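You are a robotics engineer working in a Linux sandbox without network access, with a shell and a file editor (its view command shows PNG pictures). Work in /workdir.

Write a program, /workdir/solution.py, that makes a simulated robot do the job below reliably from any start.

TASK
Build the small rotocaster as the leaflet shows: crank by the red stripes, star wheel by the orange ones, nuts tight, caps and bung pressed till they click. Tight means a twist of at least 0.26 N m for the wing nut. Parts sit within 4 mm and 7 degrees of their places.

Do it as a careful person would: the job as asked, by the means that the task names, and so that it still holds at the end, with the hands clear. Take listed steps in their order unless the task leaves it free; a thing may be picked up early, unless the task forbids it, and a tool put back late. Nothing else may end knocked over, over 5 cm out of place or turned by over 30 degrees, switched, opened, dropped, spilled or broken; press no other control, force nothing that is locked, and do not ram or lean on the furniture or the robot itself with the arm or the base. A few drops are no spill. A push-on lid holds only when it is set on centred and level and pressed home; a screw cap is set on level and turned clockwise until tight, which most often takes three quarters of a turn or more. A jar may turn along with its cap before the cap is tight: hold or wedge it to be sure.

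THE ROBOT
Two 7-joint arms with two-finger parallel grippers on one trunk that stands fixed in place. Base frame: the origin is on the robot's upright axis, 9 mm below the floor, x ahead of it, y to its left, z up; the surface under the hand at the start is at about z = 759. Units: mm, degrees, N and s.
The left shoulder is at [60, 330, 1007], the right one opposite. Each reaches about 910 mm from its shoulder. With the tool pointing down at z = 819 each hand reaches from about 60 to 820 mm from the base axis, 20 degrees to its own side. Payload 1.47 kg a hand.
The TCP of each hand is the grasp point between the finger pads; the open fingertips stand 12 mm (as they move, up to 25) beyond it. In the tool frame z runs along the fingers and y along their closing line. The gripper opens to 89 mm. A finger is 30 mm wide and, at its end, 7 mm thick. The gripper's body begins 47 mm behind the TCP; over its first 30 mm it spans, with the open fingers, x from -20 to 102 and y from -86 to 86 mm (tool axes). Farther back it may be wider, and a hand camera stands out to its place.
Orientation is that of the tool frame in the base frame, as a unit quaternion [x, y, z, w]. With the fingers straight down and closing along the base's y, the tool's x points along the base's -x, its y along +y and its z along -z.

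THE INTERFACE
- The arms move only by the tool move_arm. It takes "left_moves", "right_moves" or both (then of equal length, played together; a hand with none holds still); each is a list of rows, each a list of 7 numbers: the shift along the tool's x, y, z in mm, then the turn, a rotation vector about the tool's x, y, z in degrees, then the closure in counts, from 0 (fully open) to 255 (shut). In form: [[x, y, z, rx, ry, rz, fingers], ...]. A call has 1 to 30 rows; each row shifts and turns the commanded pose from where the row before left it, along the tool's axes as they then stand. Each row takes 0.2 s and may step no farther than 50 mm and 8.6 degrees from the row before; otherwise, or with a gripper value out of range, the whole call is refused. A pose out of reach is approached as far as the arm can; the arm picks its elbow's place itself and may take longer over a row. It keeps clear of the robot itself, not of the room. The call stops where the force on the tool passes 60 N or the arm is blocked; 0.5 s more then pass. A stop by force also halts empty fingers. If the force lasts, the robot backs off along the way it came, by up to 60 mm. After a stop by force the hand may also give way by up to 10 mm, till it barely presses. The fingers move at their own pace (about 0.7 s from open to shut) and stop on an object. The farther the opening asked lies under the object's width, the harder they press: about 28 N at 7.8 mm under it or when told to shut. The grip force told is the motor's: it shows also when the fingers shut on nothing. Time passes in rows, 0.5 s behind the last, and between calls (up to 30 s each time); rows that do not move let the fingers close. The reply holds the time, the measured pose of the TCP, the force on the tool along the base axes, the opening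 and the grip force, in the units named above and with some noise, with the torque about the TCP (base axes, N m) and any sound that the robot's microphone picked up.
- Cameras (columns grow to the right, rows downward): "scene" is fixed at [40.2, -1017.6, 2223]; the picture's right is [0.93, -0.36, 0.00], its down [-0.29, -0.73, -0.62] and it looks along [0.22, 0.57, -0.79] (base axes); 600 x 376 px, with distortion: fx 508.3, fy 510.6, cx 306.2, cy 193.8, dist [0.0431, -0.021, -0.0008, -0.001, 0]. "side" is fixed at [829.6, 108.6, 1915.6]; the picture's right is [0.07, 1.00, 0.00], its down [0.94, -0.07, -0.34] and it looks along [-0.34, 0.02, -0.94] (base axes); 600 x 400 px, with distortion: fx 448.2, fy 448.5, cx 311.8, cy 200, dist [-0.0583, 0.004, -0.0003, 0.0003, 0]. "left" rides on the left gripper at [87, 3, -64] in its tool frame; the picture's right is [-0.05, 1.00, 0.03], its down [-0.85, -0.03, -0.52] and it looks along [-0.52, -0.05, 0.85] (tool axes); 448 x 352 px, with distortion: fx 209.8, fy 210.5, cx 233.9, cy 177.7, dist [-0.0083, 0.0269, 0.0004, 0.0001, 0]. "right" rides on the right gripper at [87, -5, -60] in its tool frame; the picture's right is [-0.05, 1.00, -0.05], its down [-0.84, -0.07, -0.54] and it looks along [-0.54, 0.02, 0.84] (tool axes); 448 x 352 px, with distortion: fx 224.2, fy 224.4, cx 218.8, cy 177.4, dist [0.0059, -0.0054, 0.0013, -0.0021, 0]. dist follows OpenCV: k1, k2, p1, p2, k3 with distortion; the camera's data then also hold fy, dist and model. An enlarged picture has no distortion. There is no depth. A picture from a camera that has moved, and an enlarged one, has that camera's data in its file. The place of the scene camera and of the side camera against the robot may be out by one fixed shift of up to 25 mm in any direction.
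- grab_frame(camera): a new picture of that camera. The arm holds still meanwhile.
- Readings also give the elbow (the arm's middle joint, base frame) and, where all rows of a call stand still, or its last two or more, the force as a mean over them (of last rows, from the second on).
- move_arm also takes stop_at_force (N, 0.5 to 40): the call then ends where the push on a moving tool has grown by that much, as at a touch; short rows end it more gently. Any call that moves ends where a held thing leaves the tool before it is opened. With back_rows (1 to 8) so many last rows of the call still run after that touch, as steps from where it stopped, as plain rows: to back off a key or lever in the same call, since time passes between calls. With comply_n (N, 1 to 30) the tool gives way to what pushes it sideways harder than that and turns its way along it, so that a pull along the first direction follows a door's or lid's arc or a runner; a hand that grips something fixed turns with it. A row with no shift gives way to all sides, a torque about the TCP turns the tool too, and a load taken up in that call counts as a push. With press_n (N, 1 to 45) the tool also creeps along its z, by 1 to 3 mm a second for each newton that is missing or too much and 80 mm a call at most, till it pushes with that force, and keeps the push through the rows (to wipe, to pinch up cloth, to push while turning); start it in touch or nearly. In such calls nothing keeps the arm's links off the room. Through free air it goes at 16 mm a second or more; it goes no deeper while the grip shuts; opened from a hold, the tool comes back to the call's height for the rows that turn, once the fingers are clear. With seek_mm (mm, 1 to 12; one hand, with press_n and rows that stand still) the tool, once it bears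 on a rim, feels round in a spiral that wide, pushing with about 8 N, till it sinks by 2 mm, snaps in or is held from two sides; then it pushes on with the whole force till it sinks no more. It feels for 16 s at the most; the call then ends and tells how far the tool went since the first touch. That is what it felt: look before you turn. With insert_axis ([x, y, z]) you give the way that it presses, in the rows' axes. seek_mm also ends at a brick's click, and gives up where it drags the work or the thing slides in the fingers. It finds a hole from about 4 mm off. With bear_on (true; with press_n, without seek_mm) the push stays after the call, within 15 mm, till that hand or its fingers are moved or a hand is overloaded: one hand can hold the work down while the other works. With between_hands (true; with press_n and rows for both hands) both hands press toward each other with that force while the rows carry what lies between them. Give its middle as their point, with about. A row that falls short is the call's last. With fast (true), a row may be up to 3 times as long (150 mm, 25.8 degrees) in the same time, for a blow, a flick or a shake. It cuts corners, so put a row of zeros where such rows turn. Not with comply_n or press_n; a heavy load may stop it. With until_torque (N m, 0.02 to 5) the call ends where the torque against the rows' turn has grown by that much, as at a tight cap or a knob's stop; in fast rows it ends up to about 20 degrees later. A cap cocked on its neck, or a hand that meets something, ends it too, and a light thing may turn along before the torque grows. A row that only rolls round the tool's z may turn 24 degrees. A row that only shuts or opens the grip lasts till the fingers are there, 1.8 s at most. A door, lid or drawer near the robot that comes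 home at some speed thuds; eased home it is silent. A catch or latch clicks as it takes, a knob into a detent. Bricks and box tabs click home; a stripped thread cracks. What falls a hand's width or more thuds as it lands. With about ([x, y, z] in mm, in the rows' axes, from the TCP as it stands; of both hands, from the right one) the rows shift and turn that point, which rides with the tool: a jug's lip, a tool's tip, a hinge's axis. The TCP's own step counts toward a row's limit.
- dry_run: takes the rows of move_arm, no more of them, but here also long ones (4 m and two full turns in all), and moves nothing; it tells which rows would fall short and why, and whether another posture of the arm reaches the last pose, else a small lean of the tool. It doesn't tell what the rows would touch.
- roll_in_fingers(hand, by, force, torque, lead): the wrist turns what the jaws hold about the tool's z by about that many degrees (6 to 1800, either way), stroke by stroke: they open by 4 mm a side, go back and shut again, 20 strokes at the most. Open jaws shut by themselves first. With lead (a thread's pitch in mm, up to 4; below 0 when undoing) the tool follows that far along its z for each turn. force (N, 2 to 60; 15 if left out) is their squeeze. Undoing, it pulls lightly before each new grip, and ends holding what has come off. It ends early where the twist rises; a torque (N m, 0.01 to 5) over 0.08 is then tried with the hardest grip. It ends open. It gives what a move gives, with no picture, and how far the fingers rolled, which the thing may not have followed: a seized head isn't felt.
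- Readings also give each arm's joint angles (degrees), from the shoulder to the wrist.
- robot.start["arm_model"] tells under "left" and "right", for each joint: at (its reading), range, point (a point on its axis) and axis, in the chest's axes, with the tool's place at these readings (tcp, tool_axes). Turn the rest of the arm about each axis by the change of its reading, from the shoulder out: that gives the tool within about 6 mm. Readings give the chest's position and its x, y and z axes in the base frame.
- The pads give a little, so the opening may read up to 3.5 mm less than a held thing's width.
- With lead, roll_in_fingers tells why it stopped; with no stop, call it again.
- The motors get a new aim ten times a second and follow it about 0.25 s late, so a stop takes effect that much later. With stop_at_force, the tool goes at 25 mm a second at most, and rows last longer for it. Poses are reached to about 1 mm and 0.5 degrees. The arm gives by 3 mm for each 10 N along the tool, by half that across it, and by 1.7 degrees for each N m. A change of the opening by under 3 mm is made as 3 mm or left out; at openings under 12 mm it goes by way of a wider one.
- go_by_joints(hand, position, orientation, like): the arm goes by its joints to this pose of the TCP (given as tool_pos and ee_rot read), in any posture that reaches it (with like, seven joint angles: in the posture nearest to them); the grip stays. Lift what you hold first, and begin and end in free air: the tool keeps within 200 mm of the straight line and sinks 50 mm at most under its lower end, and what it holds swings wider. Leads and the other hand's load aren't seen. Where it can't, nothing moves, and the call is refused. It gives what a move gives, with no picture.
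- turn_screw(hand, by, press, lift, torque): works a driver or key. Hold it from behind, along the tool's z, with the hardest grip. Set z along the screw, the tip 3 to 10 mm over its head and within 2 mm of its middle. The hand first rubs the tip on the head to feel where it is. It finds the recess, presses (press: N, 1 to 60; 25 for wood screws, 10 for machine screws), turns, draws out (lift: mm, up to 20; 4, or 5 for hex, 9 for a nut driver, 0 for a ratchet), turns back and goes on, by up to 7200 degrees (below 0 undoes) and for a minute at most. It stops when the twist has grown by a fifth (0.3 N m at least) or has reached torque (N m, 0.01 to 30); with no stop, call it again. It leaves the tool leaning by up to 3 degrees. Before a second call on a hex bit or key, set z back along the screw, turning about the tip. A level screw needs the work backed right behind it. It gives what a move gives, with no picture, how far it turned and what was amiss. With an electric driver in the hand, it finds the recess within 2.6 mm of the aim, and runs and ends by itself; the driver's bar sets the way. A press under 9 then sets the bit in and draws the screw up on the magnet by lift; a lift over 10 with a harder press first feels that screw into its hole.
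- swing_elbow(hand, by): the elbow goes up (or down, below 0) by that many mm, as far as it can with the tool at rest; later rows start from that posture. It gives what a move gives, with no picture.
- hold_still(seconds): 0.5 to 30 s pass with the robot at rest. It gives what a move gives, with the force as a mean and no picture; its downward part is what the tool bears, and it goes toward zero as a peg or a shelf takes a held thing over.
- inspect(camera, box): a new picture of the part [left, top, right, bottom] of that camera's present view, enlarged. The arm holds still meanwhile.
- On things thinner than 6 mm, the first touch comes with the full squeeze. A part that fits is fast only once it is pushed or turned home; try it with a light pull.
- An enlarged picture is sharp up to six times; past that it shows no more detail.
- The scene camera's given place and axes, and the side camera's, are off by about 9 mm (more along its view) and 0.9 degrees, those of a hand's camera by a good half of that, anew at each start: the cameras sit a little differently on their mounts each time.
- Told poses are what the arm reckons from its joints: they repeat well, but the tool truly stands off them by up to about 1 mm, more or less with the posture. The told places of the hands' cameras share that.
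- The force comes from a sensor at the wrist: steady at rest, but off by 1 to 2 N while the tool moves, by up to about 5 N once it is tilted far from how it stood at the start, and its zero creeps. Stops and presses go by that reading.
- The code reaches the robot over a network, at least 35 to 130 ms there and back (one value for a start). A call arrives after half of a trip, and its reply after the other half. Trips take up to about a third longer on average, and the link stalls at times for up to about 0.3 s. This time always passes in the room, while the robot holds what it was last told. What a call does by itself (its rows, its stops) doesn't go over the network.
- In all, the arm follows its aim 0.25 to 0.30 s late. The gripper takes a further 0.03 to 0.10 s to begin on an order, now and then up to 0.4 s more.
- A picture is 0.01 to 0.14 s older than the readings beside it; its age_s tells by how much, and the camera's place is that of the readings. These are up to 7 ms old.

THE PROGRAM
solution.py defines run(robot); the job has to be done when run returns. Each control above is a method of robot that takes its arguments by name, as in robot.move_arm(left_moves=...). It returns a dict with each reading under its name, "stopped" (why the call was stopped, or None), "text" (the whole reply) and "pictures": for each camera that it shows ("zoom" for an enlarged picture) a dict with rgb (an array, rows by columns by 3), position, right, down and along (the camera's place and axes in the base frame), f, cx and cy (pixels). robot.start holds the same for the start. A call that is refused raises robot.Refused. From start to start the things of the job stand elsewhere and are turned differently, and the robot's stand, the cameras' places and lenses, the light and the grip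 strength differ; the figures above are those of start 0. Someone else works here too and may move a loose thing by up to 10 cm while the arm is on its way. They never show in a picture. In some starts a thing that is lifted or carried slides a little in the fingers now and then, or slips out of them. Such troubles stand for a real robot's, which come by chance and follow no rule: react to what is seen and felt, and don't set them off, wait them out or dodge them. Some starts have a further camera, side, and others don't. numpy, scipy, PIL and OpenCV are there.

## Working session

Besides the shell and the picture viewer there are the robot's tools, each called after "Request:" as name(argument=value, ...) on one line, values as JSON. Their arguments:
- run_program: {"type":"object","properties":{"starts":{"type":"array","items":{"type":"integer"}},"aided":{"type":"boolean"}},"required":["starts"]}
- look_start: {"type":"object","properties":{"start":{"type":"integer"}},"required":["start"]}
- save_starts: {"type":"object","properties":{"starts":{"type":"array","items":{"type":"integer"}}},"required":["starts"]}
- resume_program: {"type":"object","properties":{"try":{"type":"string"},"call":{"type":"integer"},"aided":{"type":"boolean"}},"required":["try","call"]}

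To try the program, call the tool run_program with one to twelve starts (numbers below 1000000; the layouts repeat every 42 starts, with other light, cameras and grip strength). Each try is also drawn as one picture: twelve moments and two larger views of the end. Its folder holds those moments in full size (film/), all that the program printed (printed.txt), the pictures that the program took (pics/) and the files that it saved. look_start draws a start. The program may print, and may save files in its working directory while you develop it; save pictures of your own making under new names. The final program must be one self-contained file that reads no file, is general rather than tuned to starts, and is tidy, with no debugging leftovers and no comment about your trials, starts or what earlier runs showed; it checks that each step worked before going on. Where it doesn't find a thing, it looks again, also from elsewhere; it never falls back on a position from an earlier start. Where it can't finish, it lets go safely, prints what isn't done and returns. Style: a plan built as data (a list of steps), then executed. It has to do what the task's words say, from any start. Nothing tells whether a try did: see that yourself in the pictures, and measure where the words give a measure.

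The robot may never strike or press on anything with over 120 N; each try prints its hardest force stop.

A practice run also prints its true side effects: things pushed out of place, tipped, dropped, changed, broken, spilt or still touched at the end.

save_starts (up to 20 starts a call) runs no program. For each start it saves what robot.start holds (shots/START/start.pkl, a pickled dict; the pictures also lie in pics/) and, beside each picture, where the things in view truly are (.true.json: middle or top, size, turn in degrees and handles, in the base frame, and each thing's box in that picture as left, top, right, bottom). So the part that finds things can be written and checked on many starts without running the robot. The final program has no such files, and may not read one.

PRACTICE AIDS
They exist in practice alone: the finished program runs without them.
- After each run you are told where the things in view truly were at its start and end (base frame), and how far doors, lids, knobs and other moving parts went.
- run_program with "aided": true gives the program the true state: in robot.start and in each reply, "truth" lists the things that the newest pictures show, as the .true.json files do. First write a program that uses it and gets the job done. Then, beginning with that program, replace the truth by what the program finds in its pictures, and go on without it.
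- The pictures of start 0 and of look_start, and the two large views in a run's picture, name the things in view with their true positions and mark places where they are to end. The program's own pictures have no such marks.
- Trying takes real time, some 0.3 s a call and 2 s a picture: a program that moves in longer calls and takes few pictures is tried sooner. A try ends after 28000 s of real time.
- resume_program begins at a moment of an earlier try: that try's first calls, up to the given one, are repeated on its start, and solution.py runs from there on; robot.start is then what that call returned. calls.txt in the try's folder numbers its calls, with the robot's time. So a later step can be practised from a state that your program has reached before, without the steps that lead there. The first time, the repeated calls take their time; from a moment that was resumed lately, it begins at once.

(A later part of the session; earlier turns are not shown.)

```bash
cd /workdir; ls; ls runs | tail -20; wc -l src/*.py; cat dev/lg.sh; cat dev/nuts.sh; cat dev/pl.py; cat dev/off.py
```

```text
dev
pics
runs
shots
solution.py
src
start0
034_start87
034_start89
034_start95
034_start96
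034_start97
034_start99
035_start100
036_start103
037_start20
037_start21
037_start22
037_start23
037_start24
037_start25
037_start26
037_start27
037_start28
037_start29
037_start30
037_start31
   233 src/a_geometry.py
   101 src/b_parts.py
   204 src/c_vision.py
   216 src/cc_spotting.py
   342 src/d_arm.py
   197 src/e_bench.py
   365 src/f_survey.py
   218 src/g_planning.py
   333 src/h_handling.py
   200 src/hh_finishing.py
   117 src/i_plan.py
  2526 total
#!/bin/bash
# lg.sh run from to   (labels, or call numbers)
f=/workdir/runs/$1/log.txt
if [[ $2 =~ ^[0-9]+$ ]]; then awk -v a=$2 -v b=${3:-99999} '{c=substr($2,2)+0; if(c>=a&&c<=b)print}' $f; else awk "/STATE $2/,/STATE ${3:-zzz}/" $f; fi | sed -E "s/stop_at_force/saf/; s/stopped in row ([0-9]+) \((left|right) hand\): the force on the tool changed[^[{]*/TOUCH /; s/ +/ /g; s/'//g; s/\[ /[/g; s/ \]/]/g; s/^\[[0-9]+s /[/; s/move //; s/ -> / /; s/(go_b .).*/\1/; s/press_n: ([0-9]+)[.0-9]*/p\1/; s/([ [-])0\./\1./g" | cut -c1-200
#!/bin/bash
awk '/STATE .*nut/{printf "\n%s %s %s: ",$2,$6,$7} /TWIST/{n=NF; printf "%s%s:%s(%s) ",int($5),($(n-6)=="True"?"!":""),$(n-1),$(n-4)} END{print ""}' /workdir/runs/$1/log.txt | sed 's/0\././g'
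from off import *
import sol
def plan(b,label,verbose=True):
    step=[s for s in make_plan(*b.caps) if s.label==label][0]; t=time.time()
    goal=b.placed[step.host].pose @ b.sized(step.at); parts=[p for p in b.named(step.part) if not p.host]; planners=[Planner(b,p) for p in parts]
    try: thing,route=best_route(b,step,parts,goal)
    except Trouble:
        thing,route=None,[]
        for p in parts: p.astray=False
    if not verbose: return route,thing
    print(label,'goal',goal[:3,3].round(),[p.thing.middle[:2].round() for p in planners],round(time.time()-t,1),*[f"{p.arm.side[0]}{p.cost:.0f}{[int(round(angle((T@inverse(p.hold))[:3,2],-Z))) for T in(p.start,p.goal)]}{p.goal[:2,3].round()}" for p in route])
    return planners
if __name__=='__main__':
  for r,k,l in[(26,6,"red-side upright's cap"),(26,8,"plain-side frame cap")]:
    b,V=load(r,k,l); P=plan(b,l); print('  spots',[s[:2] for s in free_spots(b,P[0].thing)])
import sys; sys.path.insert(0,'/workdir/dev')
from soldev import *
import soldev as sd
from builtins import print
sd._log=lambda *a:None
import sol
for _n in ("sight","fit_in_hand","host_in","examine","candidates"): globals()[_n]=getattr(sol,_n)
from mont import mont
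import pickle,json,glob,time
np.set_printoptions(precision=2,suppress=True,linewidth=170)
NAMES={'caster base board':'board','frame rest':'rest','striker peg':'peg','lower mould half':'lower mould','upper mould half':'upper mould','clamp batten':'batten','black bearing cap':'black cap','blue bearing cap':'blue cap'}
def data(r):
    D,S=pickle.load(open(r+'/data.pkl','rb'))
    for d in D: d['dir']=r
    return D,S
def mkview(d):
    if isinstance(d['rgb'],tuple):
        f=open(d['dir']+'/rgb.bin','rb'); f.seek(d['rgb'][0]); d['rgb']=cv2.imdecode(np.frombuffer(f.read(d['rgb'][1]),np.uint8),1)
    v=View.__new__(View); K=d['K']
    View.__init__(v,dict(f=K[0,0],fy=K[1,1],cx=K[0,2]+.5,cy=K[1,2]+.5,rgb=d['rgb']),d['carrier'],d['mount'])
    v.hand=v.side=d['side']; v.name=d.get('name'); v.fingers=Arm.fingers(NS(gap=d.get('gap',88.8))); v.told=d.get('told',d['carrier']); v.jacobian=d.get('jacobian')
    return v
def truth(k):
    out=[]
    for f in sorted(glob.glob(f'/workdir/shots/{k}/pics/*.true.json')):
        for t in json.load(open(f))['things']:
            if not any(t['centre']==u['centre'] for u in out): t['name']=NAMES.get(t['name'],t['name']); out.append(t)
    return out
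def overlay(v,items,k=1,screens=None):
    im=cv2.resize(v.rgb.clip(0,255).astype(np.uint8)[...,::-1],None,fx=k,fy=k,interpolation=cv2.INTER_CUBIC)
    for sh,T in items:
        i,px,n,o=visible_edges(v,sh,T,[x for x in items if x[1] is not T] if screens is None else screens)
        for p,oo in zip((px+.5)*k-.5,o): im[int(round(p[1])),int(round(p[0]))]=(0,255,0) if oo else (255,255,0)
    return im[::-1,::-1].copy()
def views(k,run='008'):
    D,s,z=pickle.load(open(f'/workdir/runs/{run}_start{k}/cal.pkl','rb')); V=[]
    for d in D:
        v=mkview(d); v.mount=d['cal']; v.hand=v.side; V.append(v)
    return V,s,z
from types import SimpleNamespace as NS
def fakebench(k): return Bench(NS(start=pickle.load(open(f'/workdir/shots/{k}/start.pkl','rb'))))
def compare(b,k):
    tr=truth(k); o=[]
    for t in b.things:
        e=min([np.linalg.norm((t.middle-u['centre'])[:2]) for u in tr if u['name']==t.name],default=-1)
        o.append(f"{t.name[:7]}:{getattr(t,'score',0):.2f}/{e:.0f}".replace('0.','.').replace('/-1',''))
    print(k,round(b.scale,3),round(b.table,1),missing(b),' '.join(o))
def load(run,k,which=-1):
    r=f'/workdir/runs/{run:03d}_start{k}'; D,S=data(r); f=Bench(NS(start=pickle.load(open(r+'/start.pkl','rb'))))
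    s=[s for s in S if s['label']==which][0] if isinstance(which,str) else S[which] if which<30 else [s for s in S if s['call']==which][-1]
    b=sd._thaw(s,f)
    class L(list):
        def __getitem__(self,i):
            if isinstance(i,slice): return [self[j] for j in range(len(D))[i]]
            v=mkview(D[i]); v.arm=b.arms[v.side=='right']; v.mount=v.arm.mount; v.gap=D[i]['gap']; v.d=D[i]; return v
    return b,L(D)
```

```bash
cd /workdir; cat src/g_planning.py
```

```text
# ---------------------------------------------------------------------------
# Choosing the arm and the grip
# ---------------------------------------------------------------------------

# A point between the pads, the closing line, the width there, how far the fingertips may go past
# the point, and how much worse this grip is than the best.
Grip = collections.namedtuple("Grip", "point axis width deepest cost", defaults=(0,))
CAP_GRIPS = [Grip((0, 0, 11), X, 38.6, 8), Grip((0, 0, 14), Y, 14.2, 5.5, 1)]
MOULD_GRIPS = [Grip((0, 0, 16), Y, 53.8, 11), Grip((0, 0, 16), X, 69.8, 11, 1)]
GRIPS = {
    "peg": [Grip((0, 0, 38), Y, 14, 14), Grip((0, 0, 23.6), Z, 47.2, 3.5, 6)],
    "rest": [Grip((0, 0, 102), Y, 36, 20), Grip((0, 0, 100), X, 80, 20, 4)],
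    "upright": [Grip((0, 0, 125), Y, 15, 20), Grip((0, 0, 134), X, 28, 8, 2),
                Grip((0, 0, 30), X, 60, 5.5, 5), Grip((0, 0, 95), X, 46.5, 5.5, 12)],
    "outer frame": [grip for a, b in itertools.product((1, -1), repeat=2) for grip in (
        Grip((106.5 * a, 38 * b, 17), X, 14.2, 14), Grip((36 * a, 78.1 * b, 8), Y, 14, 5.5, 3))],
    "inner frame": [Grip((x, y, 17), Y, 12.1, 14) for x in (-27, 27) for y in (-52.15, 52.15)],
    "blue cap": CAP_GRIPS, "black cap": CAP_GRIPS,
    "crank": [Grip((35, -52, 0), Y, 17.8, 5.5), Grip((7.8, 0, 0), X, 15.6, 5.5, 2)],
    "star wheel": [Grip((0, 0, 17), X, 42.4, 36), Grip((0, 0, 13), Y, 14, 14, 1)],
    "lower mould": MOULD_GRIPS, "upper mould": MOULD_GRIPS,
    "batten": [Grip((0, 0, 5.5), Y, 32, 3.5), Grip((28, 0, 5.5), Y, 32, 3.5, 3), Grip((24, 12, 5), Z, 10, 5.5, 4)],
    "wing nut": [Grip((0, 0, 16), Y, 3.2, 3.5), Grip((0, 1.5, 12), X, 37.4, 3.5, 6)],
    "bung": [Grip((0, 0, 18), Y, 18, 8), Grip((0, 0, 10.6), Z, 31.2, 5.5, 6)],
}
DEPTHS, SIDE_SHIFTS = (36, 20, 14, 11, 8, 5.5, 3.5, 1.5), (0, -6, 6, -11, 11)
MOST_LEAN, MOST_COST, RELAY_COST = 62, 45, 15
HOP = 6  # how far over the table a part may be let go when the fingers touch down first
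RIGHTING = {"wing nut": 28, "batten": 55}  # tilts from which these parts drop into their usual attitude

# hold is the part's pose in the tool frame; start and goal are its poses before and after.
Transfer = collections.namedtuple("Transfer", "cost arm hold width start goal")
# The level stretch that a part comes in by, from its goal, and whether it must be held by its first
# grip, with the tool on its axis.
Arrival = collections.namedtuple("Arrival", "back coaxial", defaults=(0 * Z, False))


def alike(thing, T):
    """All poses in which the thing looks as it does at T."""
    middle = thing.shape.middle
    return [T @ pose(middle - R @ middle, R) for R in KINDS[thing.name].symmetry]


def lies_as_usual(thing):
    return any(T[2, :3] @ up > 0.95 for T in alike(thing, thing.pose) for up in KINDS[thing.name].ups)


def lean_cost(T):
    """Leaning is bad, the more so with the camera low; pads that slope can't be trusted."""
    camera, slope, along = np.moveaxis(T[..., 2, :3], -1, 0)
    lean = np.degrees(np.arccos(np.clip(-along, -1, 1)))
    cost = (lean / 18) ** 2 + 4 * np.minimum(camera, 0) ** 2 + 40 * slope ** 2
    return np.where(lean < MOST_LEAN, cost, np.inf)


def reach_cost(obstacles, arm, T, points):
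    """How awkward it is for the arm to come down to T from where these points of the tool clear everything."""
    slack = np.inf
    for P in (T, shifted(T, Z * max(obstacles.rise(arm, T, points), 50))):
        joints = arm.posture(P)
        if joints is None:
            return np.inf
        slack = min(slack, arm.slack(joints))
    return np.inf if obstacles.under_forearm(arm, T) else 0.2 * max(20 - slack, 0) + 3 * max(5 - slack, 0)


def room_cost(obstacles, T, width, back=0 * Z):
    """How tight it is for the hand at T, shut and a little open, coming from above and then from `back`."""
    room = obstacles.clearance(T, width)
    for offset in (0 * Z, back + 12 * Z, back + 35 * Z, back + 80 * Z) + (back,) * bool(back.any()):
        if room > 1.2:
            room = min(room, obstacles.clearance(shifted(T, offset), min(width + 6, FULL_GAP)))
    return max(4 - room, 0) if room > 1.2 else np.inf


def mishap_cost(bench, T):
    """Tool poses at which things keep going wrong are shunned."""
    mishaps = sum((np.abs(twist_between(T, U)) < [20, 20, 20, 17, 17, 17]).all() for U in bench.mishaps)
    return min(2 * mishaps ** 2, 18)


def easiest(bench, poses, gap, *touched):
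    """The arm, and that one of the tool poses, which it reaches best without touching other things."""
    obstacles, best = bench.obstacles(*touched), (np.inf, None, None)
    for T, arm in itertools.product(sorted(poses, key=lean_cost), bench.arms):
        cost = lean_cost(T) + mishap_cost(bench, T) + (arm is not bench.active)
        if cost < best[0]:
            cost += reach_cost(obstacles, arm, T, hand_points(0))
        if cost < best[0]:
            best = min(best, (cost + room_cost(obstacles, T, gap), arm, T), key=lambda entry: entry[0])
    if best[1] is None:
        raise Trouble("neither hand can get there")
    bench.venture = [best[2]]
    return best[1:]


def seats(bench, grip, R):
    """(cost, tool pose within the part) for each way to seat the pads at a grip; the best comes first."""
    point, reach = np.array(grip.point) * bench.scale, tip_reach(grip.width * bench.scale)
    return sorted(((0.15 * abs(aside) + 3 * np.log(grip.deepest / depth + 1) - 2,
                    pose(point + R @ [aside, 0, depth * bench.scale - reach], R))
                   for depth in DEPTHS if depth <= grip.deepest for aside in SIDE_SHIFTS), key=lambda seat: seat[0])


def orientations(grip):
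    """The ways in which the tool may point at a grip, as rotations within the part."""
    for side, tilt in itertools.product((1, -1), np.arange(0, 360, 7.5)):
        y, z = side * grip.axis, turn(grip.axis * tilt) @ (X if grip.axis[2] else -Z)
        yield np.column_stack([np.cross(y, z), y, z])


def free_spots(bench, thing):
    """Roomy places on the table: a handy one for each arm, and two that both may reach."""
    free = np.uint8(bench.bare > 0.5)
    for other in bench.things:
        if other is not thing:
            paint(free, footprint(other), 0)
    room = cv2.distanceTransform(free, cv2.DIST_L2, 5) * CELL - 0.9 * thing.shape.radius
    points = cell_points(bench.table)
    stretch = [np.abs(np.linalg.norm((points - arm.shoulder)[..., :2], axis=-1) - 450) for arm in bench.arms]
    spots, taken = [], room < 5
    for awkward in (np.maximum(*stretch),) * 2 + tuple(stretch):
        worth = np.minimum(room, 70) - np.maximum(awkward - 60, 0) / 3 - np.linalg.norm(points - thing.middle, axis=-1) / 30
        if not taken.all():
            spots.append(points[~taken][worth[~taken].argmax()])
            taken = taken | (np.linalg.norm(points - spots[-1], axis=-1) < 60)
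    return spots


def lying(thing, spots, up):
    """Poses in which the thing can be set down at the spots with this axis up."""
    shape = thing.shape
    return [pose(spot - R @ shape.middle * [1, 1, 0] - Z * (shape.vertices @ R[2]).min(), R)
            for spot in spots for R in attitudes(up, KINDS[thing.name].symmetry, 45)]


def drops(thing, T):
    """The poses in which the thing may be let go so as to end at T."""
    tilt = RIGHTING.get(thing.name, 0) * (T[2, 2] > 0.5 and not lies_as_usual(thing))
    return [shifted(T @ pose(R=turn(X * by)), Z * (HOP + 0.4 * tilt)) for by in sorted({tilt, -tilt})]


def route_cost(route):
    return sum(transfer.cost + RELAY_COST for transfer in route) - RELAY_COST if route else np.inf


class Planner:
    """Finds ways to move one thing while all else stands still."""

    def __init__(self, bench, thing):
        self.bench, self.thing, self.obstacles, self.known = bench, thing, bench.obstacles(thing), {}
        self.itself = Obstacles([Thing(thing.name, thing.shape, np.eye(4))], -np.inf)
        self.can_take = bool(self.transfer([thing.pose], [thing.pose], Arrival(), np.inf, bench.arms))

    def recall(self, function, *arguments):
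        key = (function, *[np.int32(a * 100 + 1e6 + 0.3).tobytes() if isinstance(a, np.ndarray) else a for a in arguments])
            self.known[key] = function(*arguments)

    def reach(self, arm, T):
        points = np.vstack([hand_points(40), Z * 25 - T[2, :3] * np.ptp(self.thing.shape.vertices[:, 2])])
        return reach_cost(self.obstacles, arm, T, points) + mishap_cost(self.bench, T)

    def best_end(self, arm, poses, grasp, seat, width, back, worst):
        """(cost, pose) for that one of the part's poses at which the arm holds it best."""
        best, leans = (np.inf, None), lean_cost(poses @ grasp)
        for i in np.argsort(leans.round(2), kind="stable"):
            cost = leans[i]
            if cost < worst:
                cost += max(self.recall(self.reach, arm, shifted(poses[i] @ grasp, back * k)) for k in (0, 1))
            if cost < worst:
                cost += self.recall(room_cost, self.obstacles, poses[i] @ seat, width, back)
            if cost < worst:
                best, worst = (cost, poses[i]), cost - 1 - (len(poses) > 8) * 2
        return best

    def transfer(self, starts, goals, arrival, worst, arms):
        """The best way to bring the thing with one grip from one of the starts to one of the goals, or None."""
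        ends = [np.array([U for T in poses for U in alike(self.thing, T)]) for poses in (starts, goals)]
        order, worst, best = np.argsort([len(poses) for poses in ends]), min(worst, MOST_COST), None
        options = [([lean_cost(poses @ pose(R=R)).min() for poses in ends] + [grip.cost], grip, R)
                   for grip in GRIPS[self.thing.name][:1 if arrival.coaxial else None] for R in orientations(grip)]
        for least, grip, R in sorted(options, key=lambda option: sum(option[0])):
            width = grip.width * self.bench.scale
            ways = seats(self.bench, grip, R) if sum(least) < worst and width < FULL_GAP - 2 else []
            if arrival.coaxial:
                ways = [(cost, seat) for cost, seat in ways if np.abs(seat[:2, 2:]).max() < 0.01]
            for (seat_cost, seat), arm in itertools.product(ways, arms):
                costs, chosen = least + [seat_cost + 0.4 * (arm is not self.bench.active)], [None, None]
                if sum(costs) >= worst or self.recall(self.itself.clearance, seat, width + 3) < 1:
                    continue
                for i in order:
                    if sum(costs) < worst:
                        costs[i], chosen[i] = self.best_end(
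                            arm, ends[i], ways[0][1], seat, width, arrival.back * i, worst - sum(costs) + costs[i])
                if sum(costs) < worst:
                    worst, best = sum(costs) - 0.3, Transfer(sum(costs), arm, inverse(seat), width, *chosen)
        return best

    def route(self, goals, arrival, legs, worst=np.inf):
        """Up to so many transfers that bring the thing to a goal, by way of the table; [] if there are none."""
        kind, arms = KINDS[self.thing.name], self.bench.arms
        direct = self.transfer([self.thing.pose], goals, arrival, worst, arms)
        best, worst = ([direct], direct.cost) if direct else ([], worst)
        for up, arm in itertools.product(kind.ups + kind.odd_ups * (not lies_as_usual(self.thing)), arms):
            if legs == 1 or worst < RELAY_COST + 3:
                break
            stops = lying(self.thing, self.recall(free_spots, self.bench, self.thing), up)
            last = stops and self.transfer(stops, goals, arrival, worst - RELAY_COST, [arm])
            if last:
                seat = inverse(last.hold)
                stops = [U for T in stops for U in drops(self.thing, T) if self.best_end(
                    arm, np.array(alike(self.thing, T)), seat, seat, last.width, 0 * Z, last.cost + 3)[0] < np.inf]
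                first = stops and self.route(stops, Arrival(), legs - 1, worst - RELAY_COST - last.cost)
                if first:
                    best, worst = first + [last], route_cost(first + [last])
        return best
```

```bash
cd /workdir; cat src/h_handling.py
```

```text
# ---------------------------------------------------------------------------
# Taking, carrying and putting in
# ---------------------------------------------------------------------------

PLAUSIBLE, SEEN, CLEARLY_SEEN = 0.25, 0.5, 0.7
OVERSHOOT = 8  # a part that goes this far beyond its place has missed it
LIGHT_PULL = 1.5  # N
LOOK_ALIKES = {"lower mould": "upper mould"}
# Where a part is tried, one after the other: mm along the line of sight and across it.
PECKS = [(0, 0), (0, 0), (1, 0), (-1, 0), (0, 0.9), (0, -0.9), (2, 0), (-2, 0), (1, 1), (-1, -1), (1, -1), (-1, 1)]


def sight(bench, arm, thing, spread, slack):
    """Fits a thing to a fresh close picture; returns its pose and how well the picture bears that out."""
    view = arm.look(np.vstack([thing.corners + offset for offset in slack * np.array([X, -X, Y, -Y])]), 1.1)
    if thing not in bench.placed.values() and not view.shows(view.project(thing.middle), 20):
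        return thing.pose, SEEN
    screens = bench.screens(thing)
    T = fit(thing.shape, thing.pose, [view], spread, screens, slack)
    score = support(thing.shape, T, [view], screens)
    for twin in bench.named(LOOK_ALIKES.get(thing.name)) if not thing.host else ():
        if support(twin.shape, T, [view], screens) > max(score, SEEN):
            T, twin.pose = twin.pose, T
            return T, CLEARLY_SEEN
    return T, max(score, 1.35 * merit(thing.shape, T, [view], screens))


def fit_in_hand(bench, arm, view, starts=()):
    """Finds how the load sits between the pads; False if it can't be made out.

    Where it no longer sits as it did, the starts, each a (slide down, swing) pair, are tried as well.
    """
    thing, tool, screens = arm.load, view.carrier, bench.screens(arm.load)
    pads = tool @ pose(Z * (tip_reach(arm.gap) - 6))
    thing.pose = tool @ arm.hold
    within, plain = inverse(pads) @ thing.pose, exposure(view, thing.shape, thing.pose, screens)

    def trial(slide, swing, spread, slack):
        T = nudged(pads, [0, 0, -slide, *tool[:3, 1] * swing]) @ within
        T = fit(thing.shape, T, [view], spread, screens, slack, tool[:3, :3], pads[:3, 3])
        moved, borne = twist_between(pads, T @ inverse(within)), support(thing.shape, T, [view], screens)
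        oddness = (0.03 * (max(moved[2], 0) + np.log1p(np.linalg.norm(moved[:3]))) + 0.003 * np.linalg.norm(moved[3:])
                   + 0.004 * slack + 0.3 * max(plain - exposure(view, thing.shape, T, screens), 0))
        hidden = concealed(view, thing.shape, T, screens)
        accounted = 0.7 * explained(view, thing.shape, T, hidden) + 0.3 * explained(view, thing.shape, T, hidden, thing.pose)
        return (borne * accounted ** 0.5 - oddness if borne > SEEN else -1), T

    trials = [trial(0, 0, [0.8, 0.5, 0.4, 0.2, 0.5, 0.2], 2)]
    for slide, swing in starts:
        if max(score for score, _ in trials) < (0.85 if slide < 10 and not swing else 0.7):
            trials.append(trial(slide, swing, [0.9 + slide / 8, 0.5, 2.5, 0.4, 4.5, 0.4], 6.5))
        if max(score for score, _ in trials) < 0.6 and slide < 10:
            trials.append(trial(slide, swing, [1.5, 1, 2.5, 3, 4.5, 2], 8))
    score, T = max(trials, key=lambda entry: entry[0])
    if score > PLAUSIBLE:
        thing.pose, arm.hold = T, inverse(tool) @ T
    return score > PLAUSIBLE


def check_hold(bench, arm):
    corners = carry(arm.tool @ arm.hold, arm.load.shape.vertices)
    view = arm.look(np.vstack([corners, corners - 15 * Z]), 1.3)
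    return fit_in_hand(bench, arm, view, itertools.product(range(0, 45, 5), (0, -12, 12, -25, 25)))


def opening(bench, T, width):
    """The widest useful gap with which the hand has room on its way down to T."""
    obstacles = bench.obstacles()

    def worth(gap):
        room = min(obstacles.clearance(shifted(T, Z * up), gap) for up in (0, 15, 35))
        return room + 0.01 * gap if room > 0.5 else -gap

    return max((min(width + extra, FULL_GAP) for extra in (20, 14, 9, 6)), key=worth)


def withdraw(bench, arm):
    arm.move(shifted(arm.aim, Z * 20), stride=8)
    arm.move(arm.within_reach(shifted(arm.aim, Z * 20)), bench.over(arm, arm.aim, 35))


def take(bench, thing, transfer):
    """Grips a thing; False if it turns out to lie so that the transfer must be planned anew."""
    arm, grasp = transfer.arm, transfer.start @ inverse(transfer.hold)
    bench.venture = [grasp]
    arm.set_gap(transfer.width + 30)
    bench.travel(arm, bench.over(arm, grasp, 50))
    T, score = sight(bench, arm, thing, on_table(4), 7)
    if score < (SEEN if thing.examined else CLEARLY_SEEN):
        if score > 0.8 * SEEN and not thing.examined and examine(bench, thing) > CREDIBLE:
            return False
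        thing.astray = True
        raise Trouble(f"the {thing.name} isn't where it was")
    moved = np.abs(carry(T, thing.shape.vertices) - thing.corners).max()
    grasp, thing.pose = T @ inverse(thing.pose) @ grasp, T
    if moved > 6 or bench.obstacles(thing).clearance(grasp, min(transfer.width + 6, FULL_GAP)) < 0.3:
        return False
    arm.set_gap(opening(bench, grasp, transfer.width))
    fingertips = carry(grasp, box_corners(hand_boxes(transfer.width)[:2]))[:, 2].min()
    arm.settle(shifted(grasp, Z * (thing.corners[:, 2].max() + 8 - fingertips)), Z * 20, -Z)
    arm.tare()
    if arm.advance(-Z, arm.aim[2, 3] - grasp[2, 3], 5, 3):
        if arm.tool[2, 3] - grasp[2, 3] > 2.5:
            raise Trouble(f"the fingers met something on their way round the {thing.name}")
        arm.move(shifted(arm.aim, Z * (1 + tip_reach(transfer.width) - tip_reach(arm.gap))))
    arm.grip(0)
    if not max(transfer.width - 4.5, 1.5) < arm.gap < transfer.width + 2:
        thing.astray, thing.examined = arm.gap < 1.5, False
        arm.grip(opening(bench, arm.tool, max(arm.gap, transfer.width)))
        raise Trouble(f"the fingers missed the {thing.name}")
    arm.hold = shifted(transfer.hold, carry(inverse(arm.tool), grasp[:3, 3]) * [1, 0, 1])
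    arm.load, arm.held_gap = thing, arm.gap
    bench.venture = [transfer.goal @ inverse(transfer.hold)]
    return True


def draw_out(arm, way, depth):
    """Draws the load back out of its place, unless a light pull shows that it is fast there."""
    start = arm.aim
    arm.move(shifted(start, -4 * way), stride=2)
    arm.load.fast = arm.force @ way > LIGHT_PULL
    arm.move(start if arm.load.fast else shifted(start, -way * (depth + 5)), stride=4)


def let_go(bench, arm):
    """Opens and withdraws the hand, and makes sure that its load has neither come along nor fallen."""
    thing, arm.load, arm.heard = arm.load, None, ""
    thing.pose, thing.examined = arm.tool @ arm.hold, False
    gap = opening(bench, arm.tool, arm.gap + 1)
    arm.grip(gap)
    withdraw(bench, arm)
    if all(arm.grip(0) > 1.5 for _ in range(2)):
        arm.load, arm.held_gap = thing, arm.gap
    thing.astray = not arm.load and "thud" in arm.heard
    if arm.load or thing.astray:
        bench.unbuild(thing)
        raise Trouble(f"the {thing.name} didn't stay where it was let go")
    arm.grip(gap)


def set_down(bench, arm, T):
    """Sets the load down on the table, in the pose T or below it."""
    thing = arm.load
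    bench.travel(arm, bench.over(arm, T @ inverse(arm.hold), 25, SLIDE))
    sure = check_hold(bench, arm)
    poised = shifted(T @ inverse(arm.hold), Z * 6)
    arm.move(bench.over(arm, poised, 15))
    arm.advance(-Z, arm.aim[2, 3] - poised[2, 3], 3)
    arm.advance(-Z, HOP + 12, 2.5, 1.2)
    let_go(bench, arm)
    thing.pose = shifted(T, (thing.pose - T)[:3, 3] * [1, 1, 0])
    thing.pose[2, 3] += bench.table - thing.corners[:, 2].min()
    thing.astray = not sure


def put_aside(bench, arm):
    """Sets the load down at a free spot, however it sits in the hand."""
    thing, kind, seat = arm.load, KINDS[arm.load.name], inverse(arm.hold)
    planner, spots = Planner(bench, thing), free_spots(bench, thing)
    for hop, up in itertools.product((HOP, 3 * HOP), kind.ups + kind.odd_ups):
        poses = [shifted(U, Z * hop) for T in lying(thing, spots, up) for U in alike(thing, T)]
        cost, T = planner.best_end(arm, np.reshape(poses, (-1, 4, 4)), seat, seat, arm.gap, 0 * Z, MOST_COST)
        if cost < np.inf:
            return set_down(bench, arm, T)
    raise Trouble(f"there is no room to set the {thing.name} down")


def arrival_for(bench, step):
    back = bench.placed[step.host].pose[:3, :3] @ step.way * [-1, -1, 0] * (step.depth + 8) * (step.way[2] == 0)
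    return Arrival(back, step.part == "wing nut")


def best_route(bench, step, parts, goal):
    """That one of the parts which is easiest to bring to the goal, and the transfers that do it."""
    planners, route, thing = [Planner(bench, part) for part in parts], [], None
    for legs, good_enough in ((1, 0), (2, 30), (3, 1000), (4, 1000)):
        for planner in planners if route_cost(route) > good_enough else ():
            better = planner.can_take and planner.route([goal], arrival_for(bench, step), legs, route_cost(route))
            route, thing = (better, planner.thing) if better else (route, thing)
    if not route:
        for part in parts:
            part.astray = True
        raise Trouble(f"no {step.part} lies so that it can be taken")
    return thing, route


def goal_of(bench, step):
    return bench.placed[step.host].pose @ bench.sized(step.at)


def misfits_at(bench, step):
    """The parts that were put in at the step's place, but don't sit right."""
    return [part for part in bench.named(step.part) if not part.host and part.place is not None
            and np.linalg.norm((part.pose - goal_of(bench, step))[:3, 3]) < 25]


def fetch(bench, step):
    """Gets the step's part into a hand, gripped so that it can be put in; returns that transfer."""
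    host = bench.placed[step.host]
    for _ in range(8):
        loose, misfits = [part for part in bench.named(step.part) if not part.host], misfits_at(bench, step)
        thing, route = best_route(bench, step, misfits or loose, goal_of(bench, step))
        arm = route[0].arm
        if take(bench, thing, route[0]):
            if misfits and step.finish != "set":
                draw_out(arm, host.pose[:3, :3] @ step.way, step.depth)
            if not thing.fast:
                arm.move(shifted(arm.aim, Z * 30), stride=10)
            if thing.fast or len(route) == 1:
                return route[0]
            set_down(bench, arm, route[0].goal)
            bench.shun_venture()
            if not lies_as_usual(thing):
                thing.astray = examine(bench, thing) < CREDIBLE
    raise Trouble(f"no good grip on the {step.part} was found")


def find_host(bench, arm, host):
    """Finds just where the host stands; a poor sighting will do only if the whole build was looked at lately."""
    board, start = bench.placed["board"], arm.aim
    wary, board.examined = not board.examined, False
    least = SEEN * (1.15 if wary else 0.8)
    T, score = sight(bench, arm, host, on_table(3, 1), 8)
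    if score < least:
        arm.move(bench.over(arm, shifted(start, start[:3, 0] * 35), 55))
        T, score = max((T, score), sight(bench, arm, host, on_table(3, 1), 8), key=lambda entry: entry[1])
        arm.move(start)
    if score >= least:
        bench.shift(host, T)
    displaced = host.host and (np.abs(offset_from_place(host, host.host.pose)) > np.repeat([6, 3], 3)).any()
    if score < least or wary and displaced:
        bench.doubted = True
        raise Trouble(f"the {host.name} isn't where it was")


def host_in(bench, views, host, place):
    """The host's pose as the views show it, truest near this place within it."""
    tilt = np.clip(12 / host.shape.radius, 0.05, 0.3)
    return fit(host.shape, host.pose, views, [1, 1, 0.5, tilt, tilt, 0.3], bench.screens(host), 3,
               pivot=(host.pose @ place)[:3, 3])


def line_up(bench, arm, step, place, starts):
    """Looks at the load and its host together; returns the tool pose that puts the one in its place."""
    host, skin = bench.placed[step.host], arm.load.shape.skin
    ahead = carry(place, skin) @ step.way
    leading = skin[ahead > ahead.max() - 28]
    mouth = carry(host.pose @ shifted(place, -step.way * step.depth), leading)
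    around = mouth.mean(0) + 25 * np.vstack([np.eye(3), -np.eye(3)])
    view = arm.look(np.vstack([carry(arm.tool @ arm.hold, leading), mouth, around]), 1.5)
    if not fit_in_hand(bench, arm, view, starts) and starts:
        raise Trouble(f"the {arm.load.name} has shifted in the fingers")
    return host_in(bench, [view], host, place) @ place @ inverse(arm.hold)


def feel_in(arm, home, way, force):
    """Eases the load along `way` toward the tool pose `home`; returns how far short of that it ends."""
    def short():
        return (home - arm.tool)[:3, 3] @ way

    before = np.inf
    for _ in range(8):
        touched = arm.advance(way, max(short(), -1) + 3, 3, 1.5)
        before = min(before, short())
        if touched or way[2] > -0.5:
            arm.press(way, force)
            if before - short() < 0.6 or short() < 0.5:
                break
            before = short()
        elif short() < -OVERSHOOT:
            break
        arm.ease(way)
    return short()


def sweep(arm):
    """Moves a cap to and fro, so that its legs push an axle that lies on a prong back into the fork."""
    start = shifted(arm.aim, Z * 1.5)
    arm.move(start, stride=2)
    for side in (1, -1):
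        arm.advance(side * arm.load.pose[:3, 0], 10, 4, 1.5)
        arm.move(start, stride=2)


def insert(bench, step, transfer):
    """Brings the load into its place, and keeps hold of it; returns that place, within the host."""
    arm, host, thing = transfer.arm, bench.placed[step.host], transfer.arm.load
    place, depth, finish = inverse(host.pose) @ transfer.goal, step.depth * bench.scale, FINISHES[step.finish]
    proud = max(finish.proud, min(depth / 4, 3.5))

    def poised():
        return host.pose @ shifted(place, -step.way * (depth + 5)) @ inverse(arm.hold)

    bench.travel(arm, bench.over(arm, poised(), 25, SLIDE))
    if not check_hold(bench, arm):
        raise Trouble(f"the {thing.name} can't be made out in the hand")
    find_host(bench, arm, host)
    way, home = host.pose[:3, :3] @ step.way, host.pose @ place @ inverse(arm.hold)
    if arm.posture(poised()) is None or bench.obstacles(thing).clearance(shifted(home, Z), arm.gap) < 0.1:
        raise Trouble(f"the {thing.name} has shifted too far in the fingers")
    arm.move(bench.over(arm, poised(), 15))
    arm.move(shifted(poised(), Z * (arm.aim - poised())[2, 3]))
    if all(arm.advance(-Z, (arm.aim - poised())[2, 3], 4) for _ in range(2)):
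        raise Trouble(f"the {thing.name} met something on its way down")
    for hand in bench.arms:
        hand.heard = ""
    arm.tare()
    for count, (along, across) in enumerate(PECKS):
        home = line_up(bench, arm, step, place, [(0, 0), (5, 0)])
        aside = unit(np.cross(way, thing.middle - (arm.tool @ arm.mount)[:3, 3]))
        home = shifted(home, along * np.cross(aside, way) + across * aside)
        arm.settle(shifted(home, -way * (depth + 3)), arm.hold[:3, 3], way)
        short = feel_in(arm, home, way, finish.nudge)
        if short < -OVERSHOOT:
            break
        arm.ease(way)
        if short < proud:
            miss = twist_between(line_up(bench, arm, step, place, []) @ arm.hold, thing.pose)
            if -miss[:3] @ way < proud + 1.5:
                return place
        if step.finish == "click" and short > depth - 1.5 and count % 4 == 2:
            sweep(arm)
        arm.move(shifted(arm.aim, -way * (depth + 5 - min(short, depth))), stride=4)
    bench.doubted = True
    raise Trouble(f"the {thing.name} won't go in")


def put_in(bench, step):
    transfer = fetch(bench, step)
    thing = transfer.arm.load
    if not thing.fast:
        thing.place = insert(bench, step, transfer)
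    thing.host, bench.placed[step.label] = bench.placed[step.host], thing
```

```bash
cd /workdir; cat src/i_plan.py; dev/lg.sh 037_start30 200 260 | tail -40; cat runs/037_start30/printed.txt | tail -8
```

```text
# ---------------------------------------------------------------------------
# The build, in the leaflet's order
# ---------------------------------------------------------------------------

# A part goes to the pose `at` within its host. It goes in along `way` (in the host's axes), and first
# meets the host `depth` mm short of its place. `finish` tells how it is made fast, and `play` how far
# it is free to shift in its place along the host's axes.
Step = collections.namedtuple("Step", "label part host at depth finish play way", defaults=("set", (0.5, 0.5, 0), -Z))
ACROSS = turn(Z * 90)
ALONG_X, ALONG_Y, LOOSE = (3, 0.5, 0), (0.5, 3, 0), (1.5, 1.5, 0)
ATTEMPTS = 7


def make_plan(upright_cap, frame_cap):
    crank = Step("crank", "crank", "outer frame", pose((143, 0, 18)), 18, "push", ALONG_X, -X)
    star_wheel = Step("star wheel", "star wheel", "inner frame", pose((0, -98, 18)), 18, "push", ALONG_Y, Y)
    first_nut = Step("first wing nut", "wing nut", "inner frame", pose((50.2, 0, 59.6)), 9, "run down", LOOSE)
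    second_nut = Step("second wing nut", "wing nut", "inner frame", pose((-50.2, 0, 59.6)), 9, "touch down", LOOSE)
    return [
        Step("peg", "peg", "board", pose((22, 0, 7)), 14),
        Step("orange-side rest", "rest", "board", pose((0, -68.1, 9)), 12),
        Step("plain-side rest", "rest", "board", pose((0, 68.1, 9)), 12),
        Step("red-side upright", "upright", "board", pose((130.1, 0, 9), ACROSS), 34),
        Step("plain-side upright", "upright", "board", pose((-130.1, 0, 9), ACROSS), 34),
        Step("outer frame", "outer frame", "board", pose((0, 0, 127.8)), 12, "set", ALONG_X),
        Step("inner frame", "inner frame", "outer frame", pose(), 12, "set", ALONG_Y),
        Step("red-side upright's cap", upright_cap, "red-side upright", pose((0, 0, 134.5)), 7.5, "click", ALONG_Y),
        Step("plain-side upright's cap", upright_cap, "plain-side upright", pose((0, 0, 134.5)), 7.5, "click", ALONG_Y),
        Step("orange-side frame cap", frame_cap, "outer frame", pose((0, -78.1, 14.8)), 8, "click", ALONG_Y),
        Step("plain-side frame cap", frame_cap, "outer frame", pose((0, 78.1, 14.8)), 8, "click", ALONG_Y),
        crank,
        star_wheel,
        Step("lower mould", "lower mould", "inner frame", pose((0, 0, 6)), 8),
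        Step("upper mould", "upper mould", "lower mould", pose((0, 0, 21.8)), 6),
        Step("batten", "batten", "inner frame", pose((0, 0, 49.6)), 19),
        first_nut,
        second_nut,
        first_nut._replace(finish="tighten"),
        second_nut._replace(finish="tighten"),
        first_nut._replace(finish="tighten"),
        Step("bung", "bung", "upper mould", pose((0, 0, 23.8)), 11, "plug"),
        crank._replace(finish="confirm"),
        star_wheel._replace(finish="confirm"),
    ]


def recover(bench):
    """After trouble, brings the working hand into free air, empty."""
    arm = bench.active
    if arm:
        withdraw(bench, arm)
        if arm.load:
            put_aside(bench, arm)


def catch_up(bench, step):
    """Finds again whatever is no longer where it was."""
    if bench.doubted:
        find_build(bench)
        bench.doubted = False
        if bench.latest and bench.latest.label == step.host and not misfits_at(bench, step):
            check(bench, bench.latest)
    for thing in [thing for thing in bench.things if thing.astray]:
        bench.things.remove(thing)
        bench.letdowns.append(thing.middle)
        search(bench, thing.name, near=thing.middle)
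    if step.label not in bench.placed and all(part.host for part in bench.named(step.part)):
        search(bench, step.part)


def carry_out(bench, step):
    """Does one step, trying afresh after trouble; True if it is done."""
    for attempt in range(ATTEMPTS):
        try:
            if attempt:
                recover(bench)
            if step.host not in bench.placed and not carry_out(bench, bench.latest):
                break
            catch_up(bench, step)
            if step.label not in bench.placed:
                put_in(bench, step)
            FINISHES[step.finish].action(bench, step)
            bench.latest = step
            return True
        except Trouble as trouble:
            print(f"{step.label}: {trouble}")
            bench.shun_venture()
    return False


def stand_back(bench):
    """Leaves the hands empty and out of the way; a load that can't be put aside is set down on the spot."""
    for last_try in (False, False, True):
        arm = bench.active
        with contextlib.suppress(Trouble):
            if arm and arm.load and last_try:
                arm.advance(-Z, arm.aim[2, 3] - bench.table, 3)
                let_go(bench, arm)
            if arm:
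                recover(bench)
                bench.park(arm)


def run(robot):
    bench, undone = Bench(robot), None
    try:
        survey(bench)
        undone = make_plan(*read_leaflet(bench))
        while undone and carry_out(bench, undone[0]):
            del undone[0]
    except Trouble as trouble:
        print(trouble)
    stand_back(bench)
    if undone is None:
        print("Not done: nothing is built.")
    else:
        print("Not done: " + ", ".join(dict.fromkeys(step.label for step in undone)) if undone else "The rotocaster is built.")
[c201 p50] CHECK 1 True [-.3 -.7 1.4 -.3 .1 .1]
[c201 p50] == STATE plain-side upright
[c201 p50] take upright right .48 [0, 0] w 16.08 [688. -202. 836.]
[c202 p50] go_b l
[c204 p50] go_b r
[c205 p51] sight upright [.2 -.4 -.] [. . .2] sup .88
[c212 p51] go_b r
[c213 p52] hand upright [.3 .1 -.1] [-.4 .4 .1] sup .79
[c214 p53] sight board [. .1 .] [-. . -.] sup .92
[c218 p54] hand upright [1. -.1 .] [-.1 .1 -.] sup .88
[c218 p54] host board [-.2 .4 .3] [-. . -.] sup .95
[c223 p54] r {saf: 3} TOUCH [533.9 -15.2 898.1] F [.6 -.1 .4] M [-.02 -.01 .03] g 16.0
[c224 p54] r {p6} [533.8 -15.3 898.1] F [.6 . 5.6] M [-.13 .1 .04] g 16.0
[c224 p54] SHORT .2
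[c225 p54] r {p1} [533.4 -15.6 898.3] F [2.4 .6 .1] M [.08 -.16 .01] g 16.0
[c227 p55] hand upright [.5 -.1 -.] [.2 .2 -.] sup .86
[c227 p55] host board [. -.1 .] [. . .] sup .91
[c227 p55] (state)
[c233 p56] host board [-.2 .2 -.1] [. -. -.1] sup .95
[c233 p56] CHECK 1 True [-.3 -2.8 -. -1.2 .2 .3]
[c233 p56] == STATE outer frame
[c233 p56] PRINT outer frame: no outer frame lies so that it can be taken
[c235 p56] (state)
[c236 p56] go_b r
[c238 p56] go_b l
[c240 p57] go_b l
[c242 p58] go_b l
[c243 p59] cand outer frame True (0.38, [896, 523, 752]) (0.09, [530, 216, 774])
[c244 p59] go_b l
[c246 p60] go_b l
[c248 p61] go_b l
[c249 p62] examine outer frame .65 [901.4 513.8 766.7] [. . 1.]
[c249 p62] PRINT outer frame: no outer frame lies so that it can be taken
[c251 p62] (state)
[c252 p62] go_b l
[c254 p63] go_b l
[c256 p64] go_b l
[c257 p65] cand outer frame True (0.23, [896, 523, 752]) (0.11, [544, 215, 774])
[c258 p65] go_b l
[c260 p66] go_b l
c249 outer frame: no outer frame lies so that it can be taken
c263 outer frame: no outer frame lies so that it can be taken
c277 outer frame: no outer frame lies so that it can be taken
c370 outer frame: no outer frame lies so that it can be taken
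c414 outer frame: no outer frame lies so that it can be taken
c458 outer frame: no outer frame lies so that it can be taken
c461 Not done: outer frame, inner frame, red-side upright's cap, plain-side upright's cap, orange-side frame cap, plain-side frame cap, crank, star wheel, lower mould, upper mould, batten, first wing nut, second wing nut, bung
c461 real 1130 cpu 235 pics 157
```

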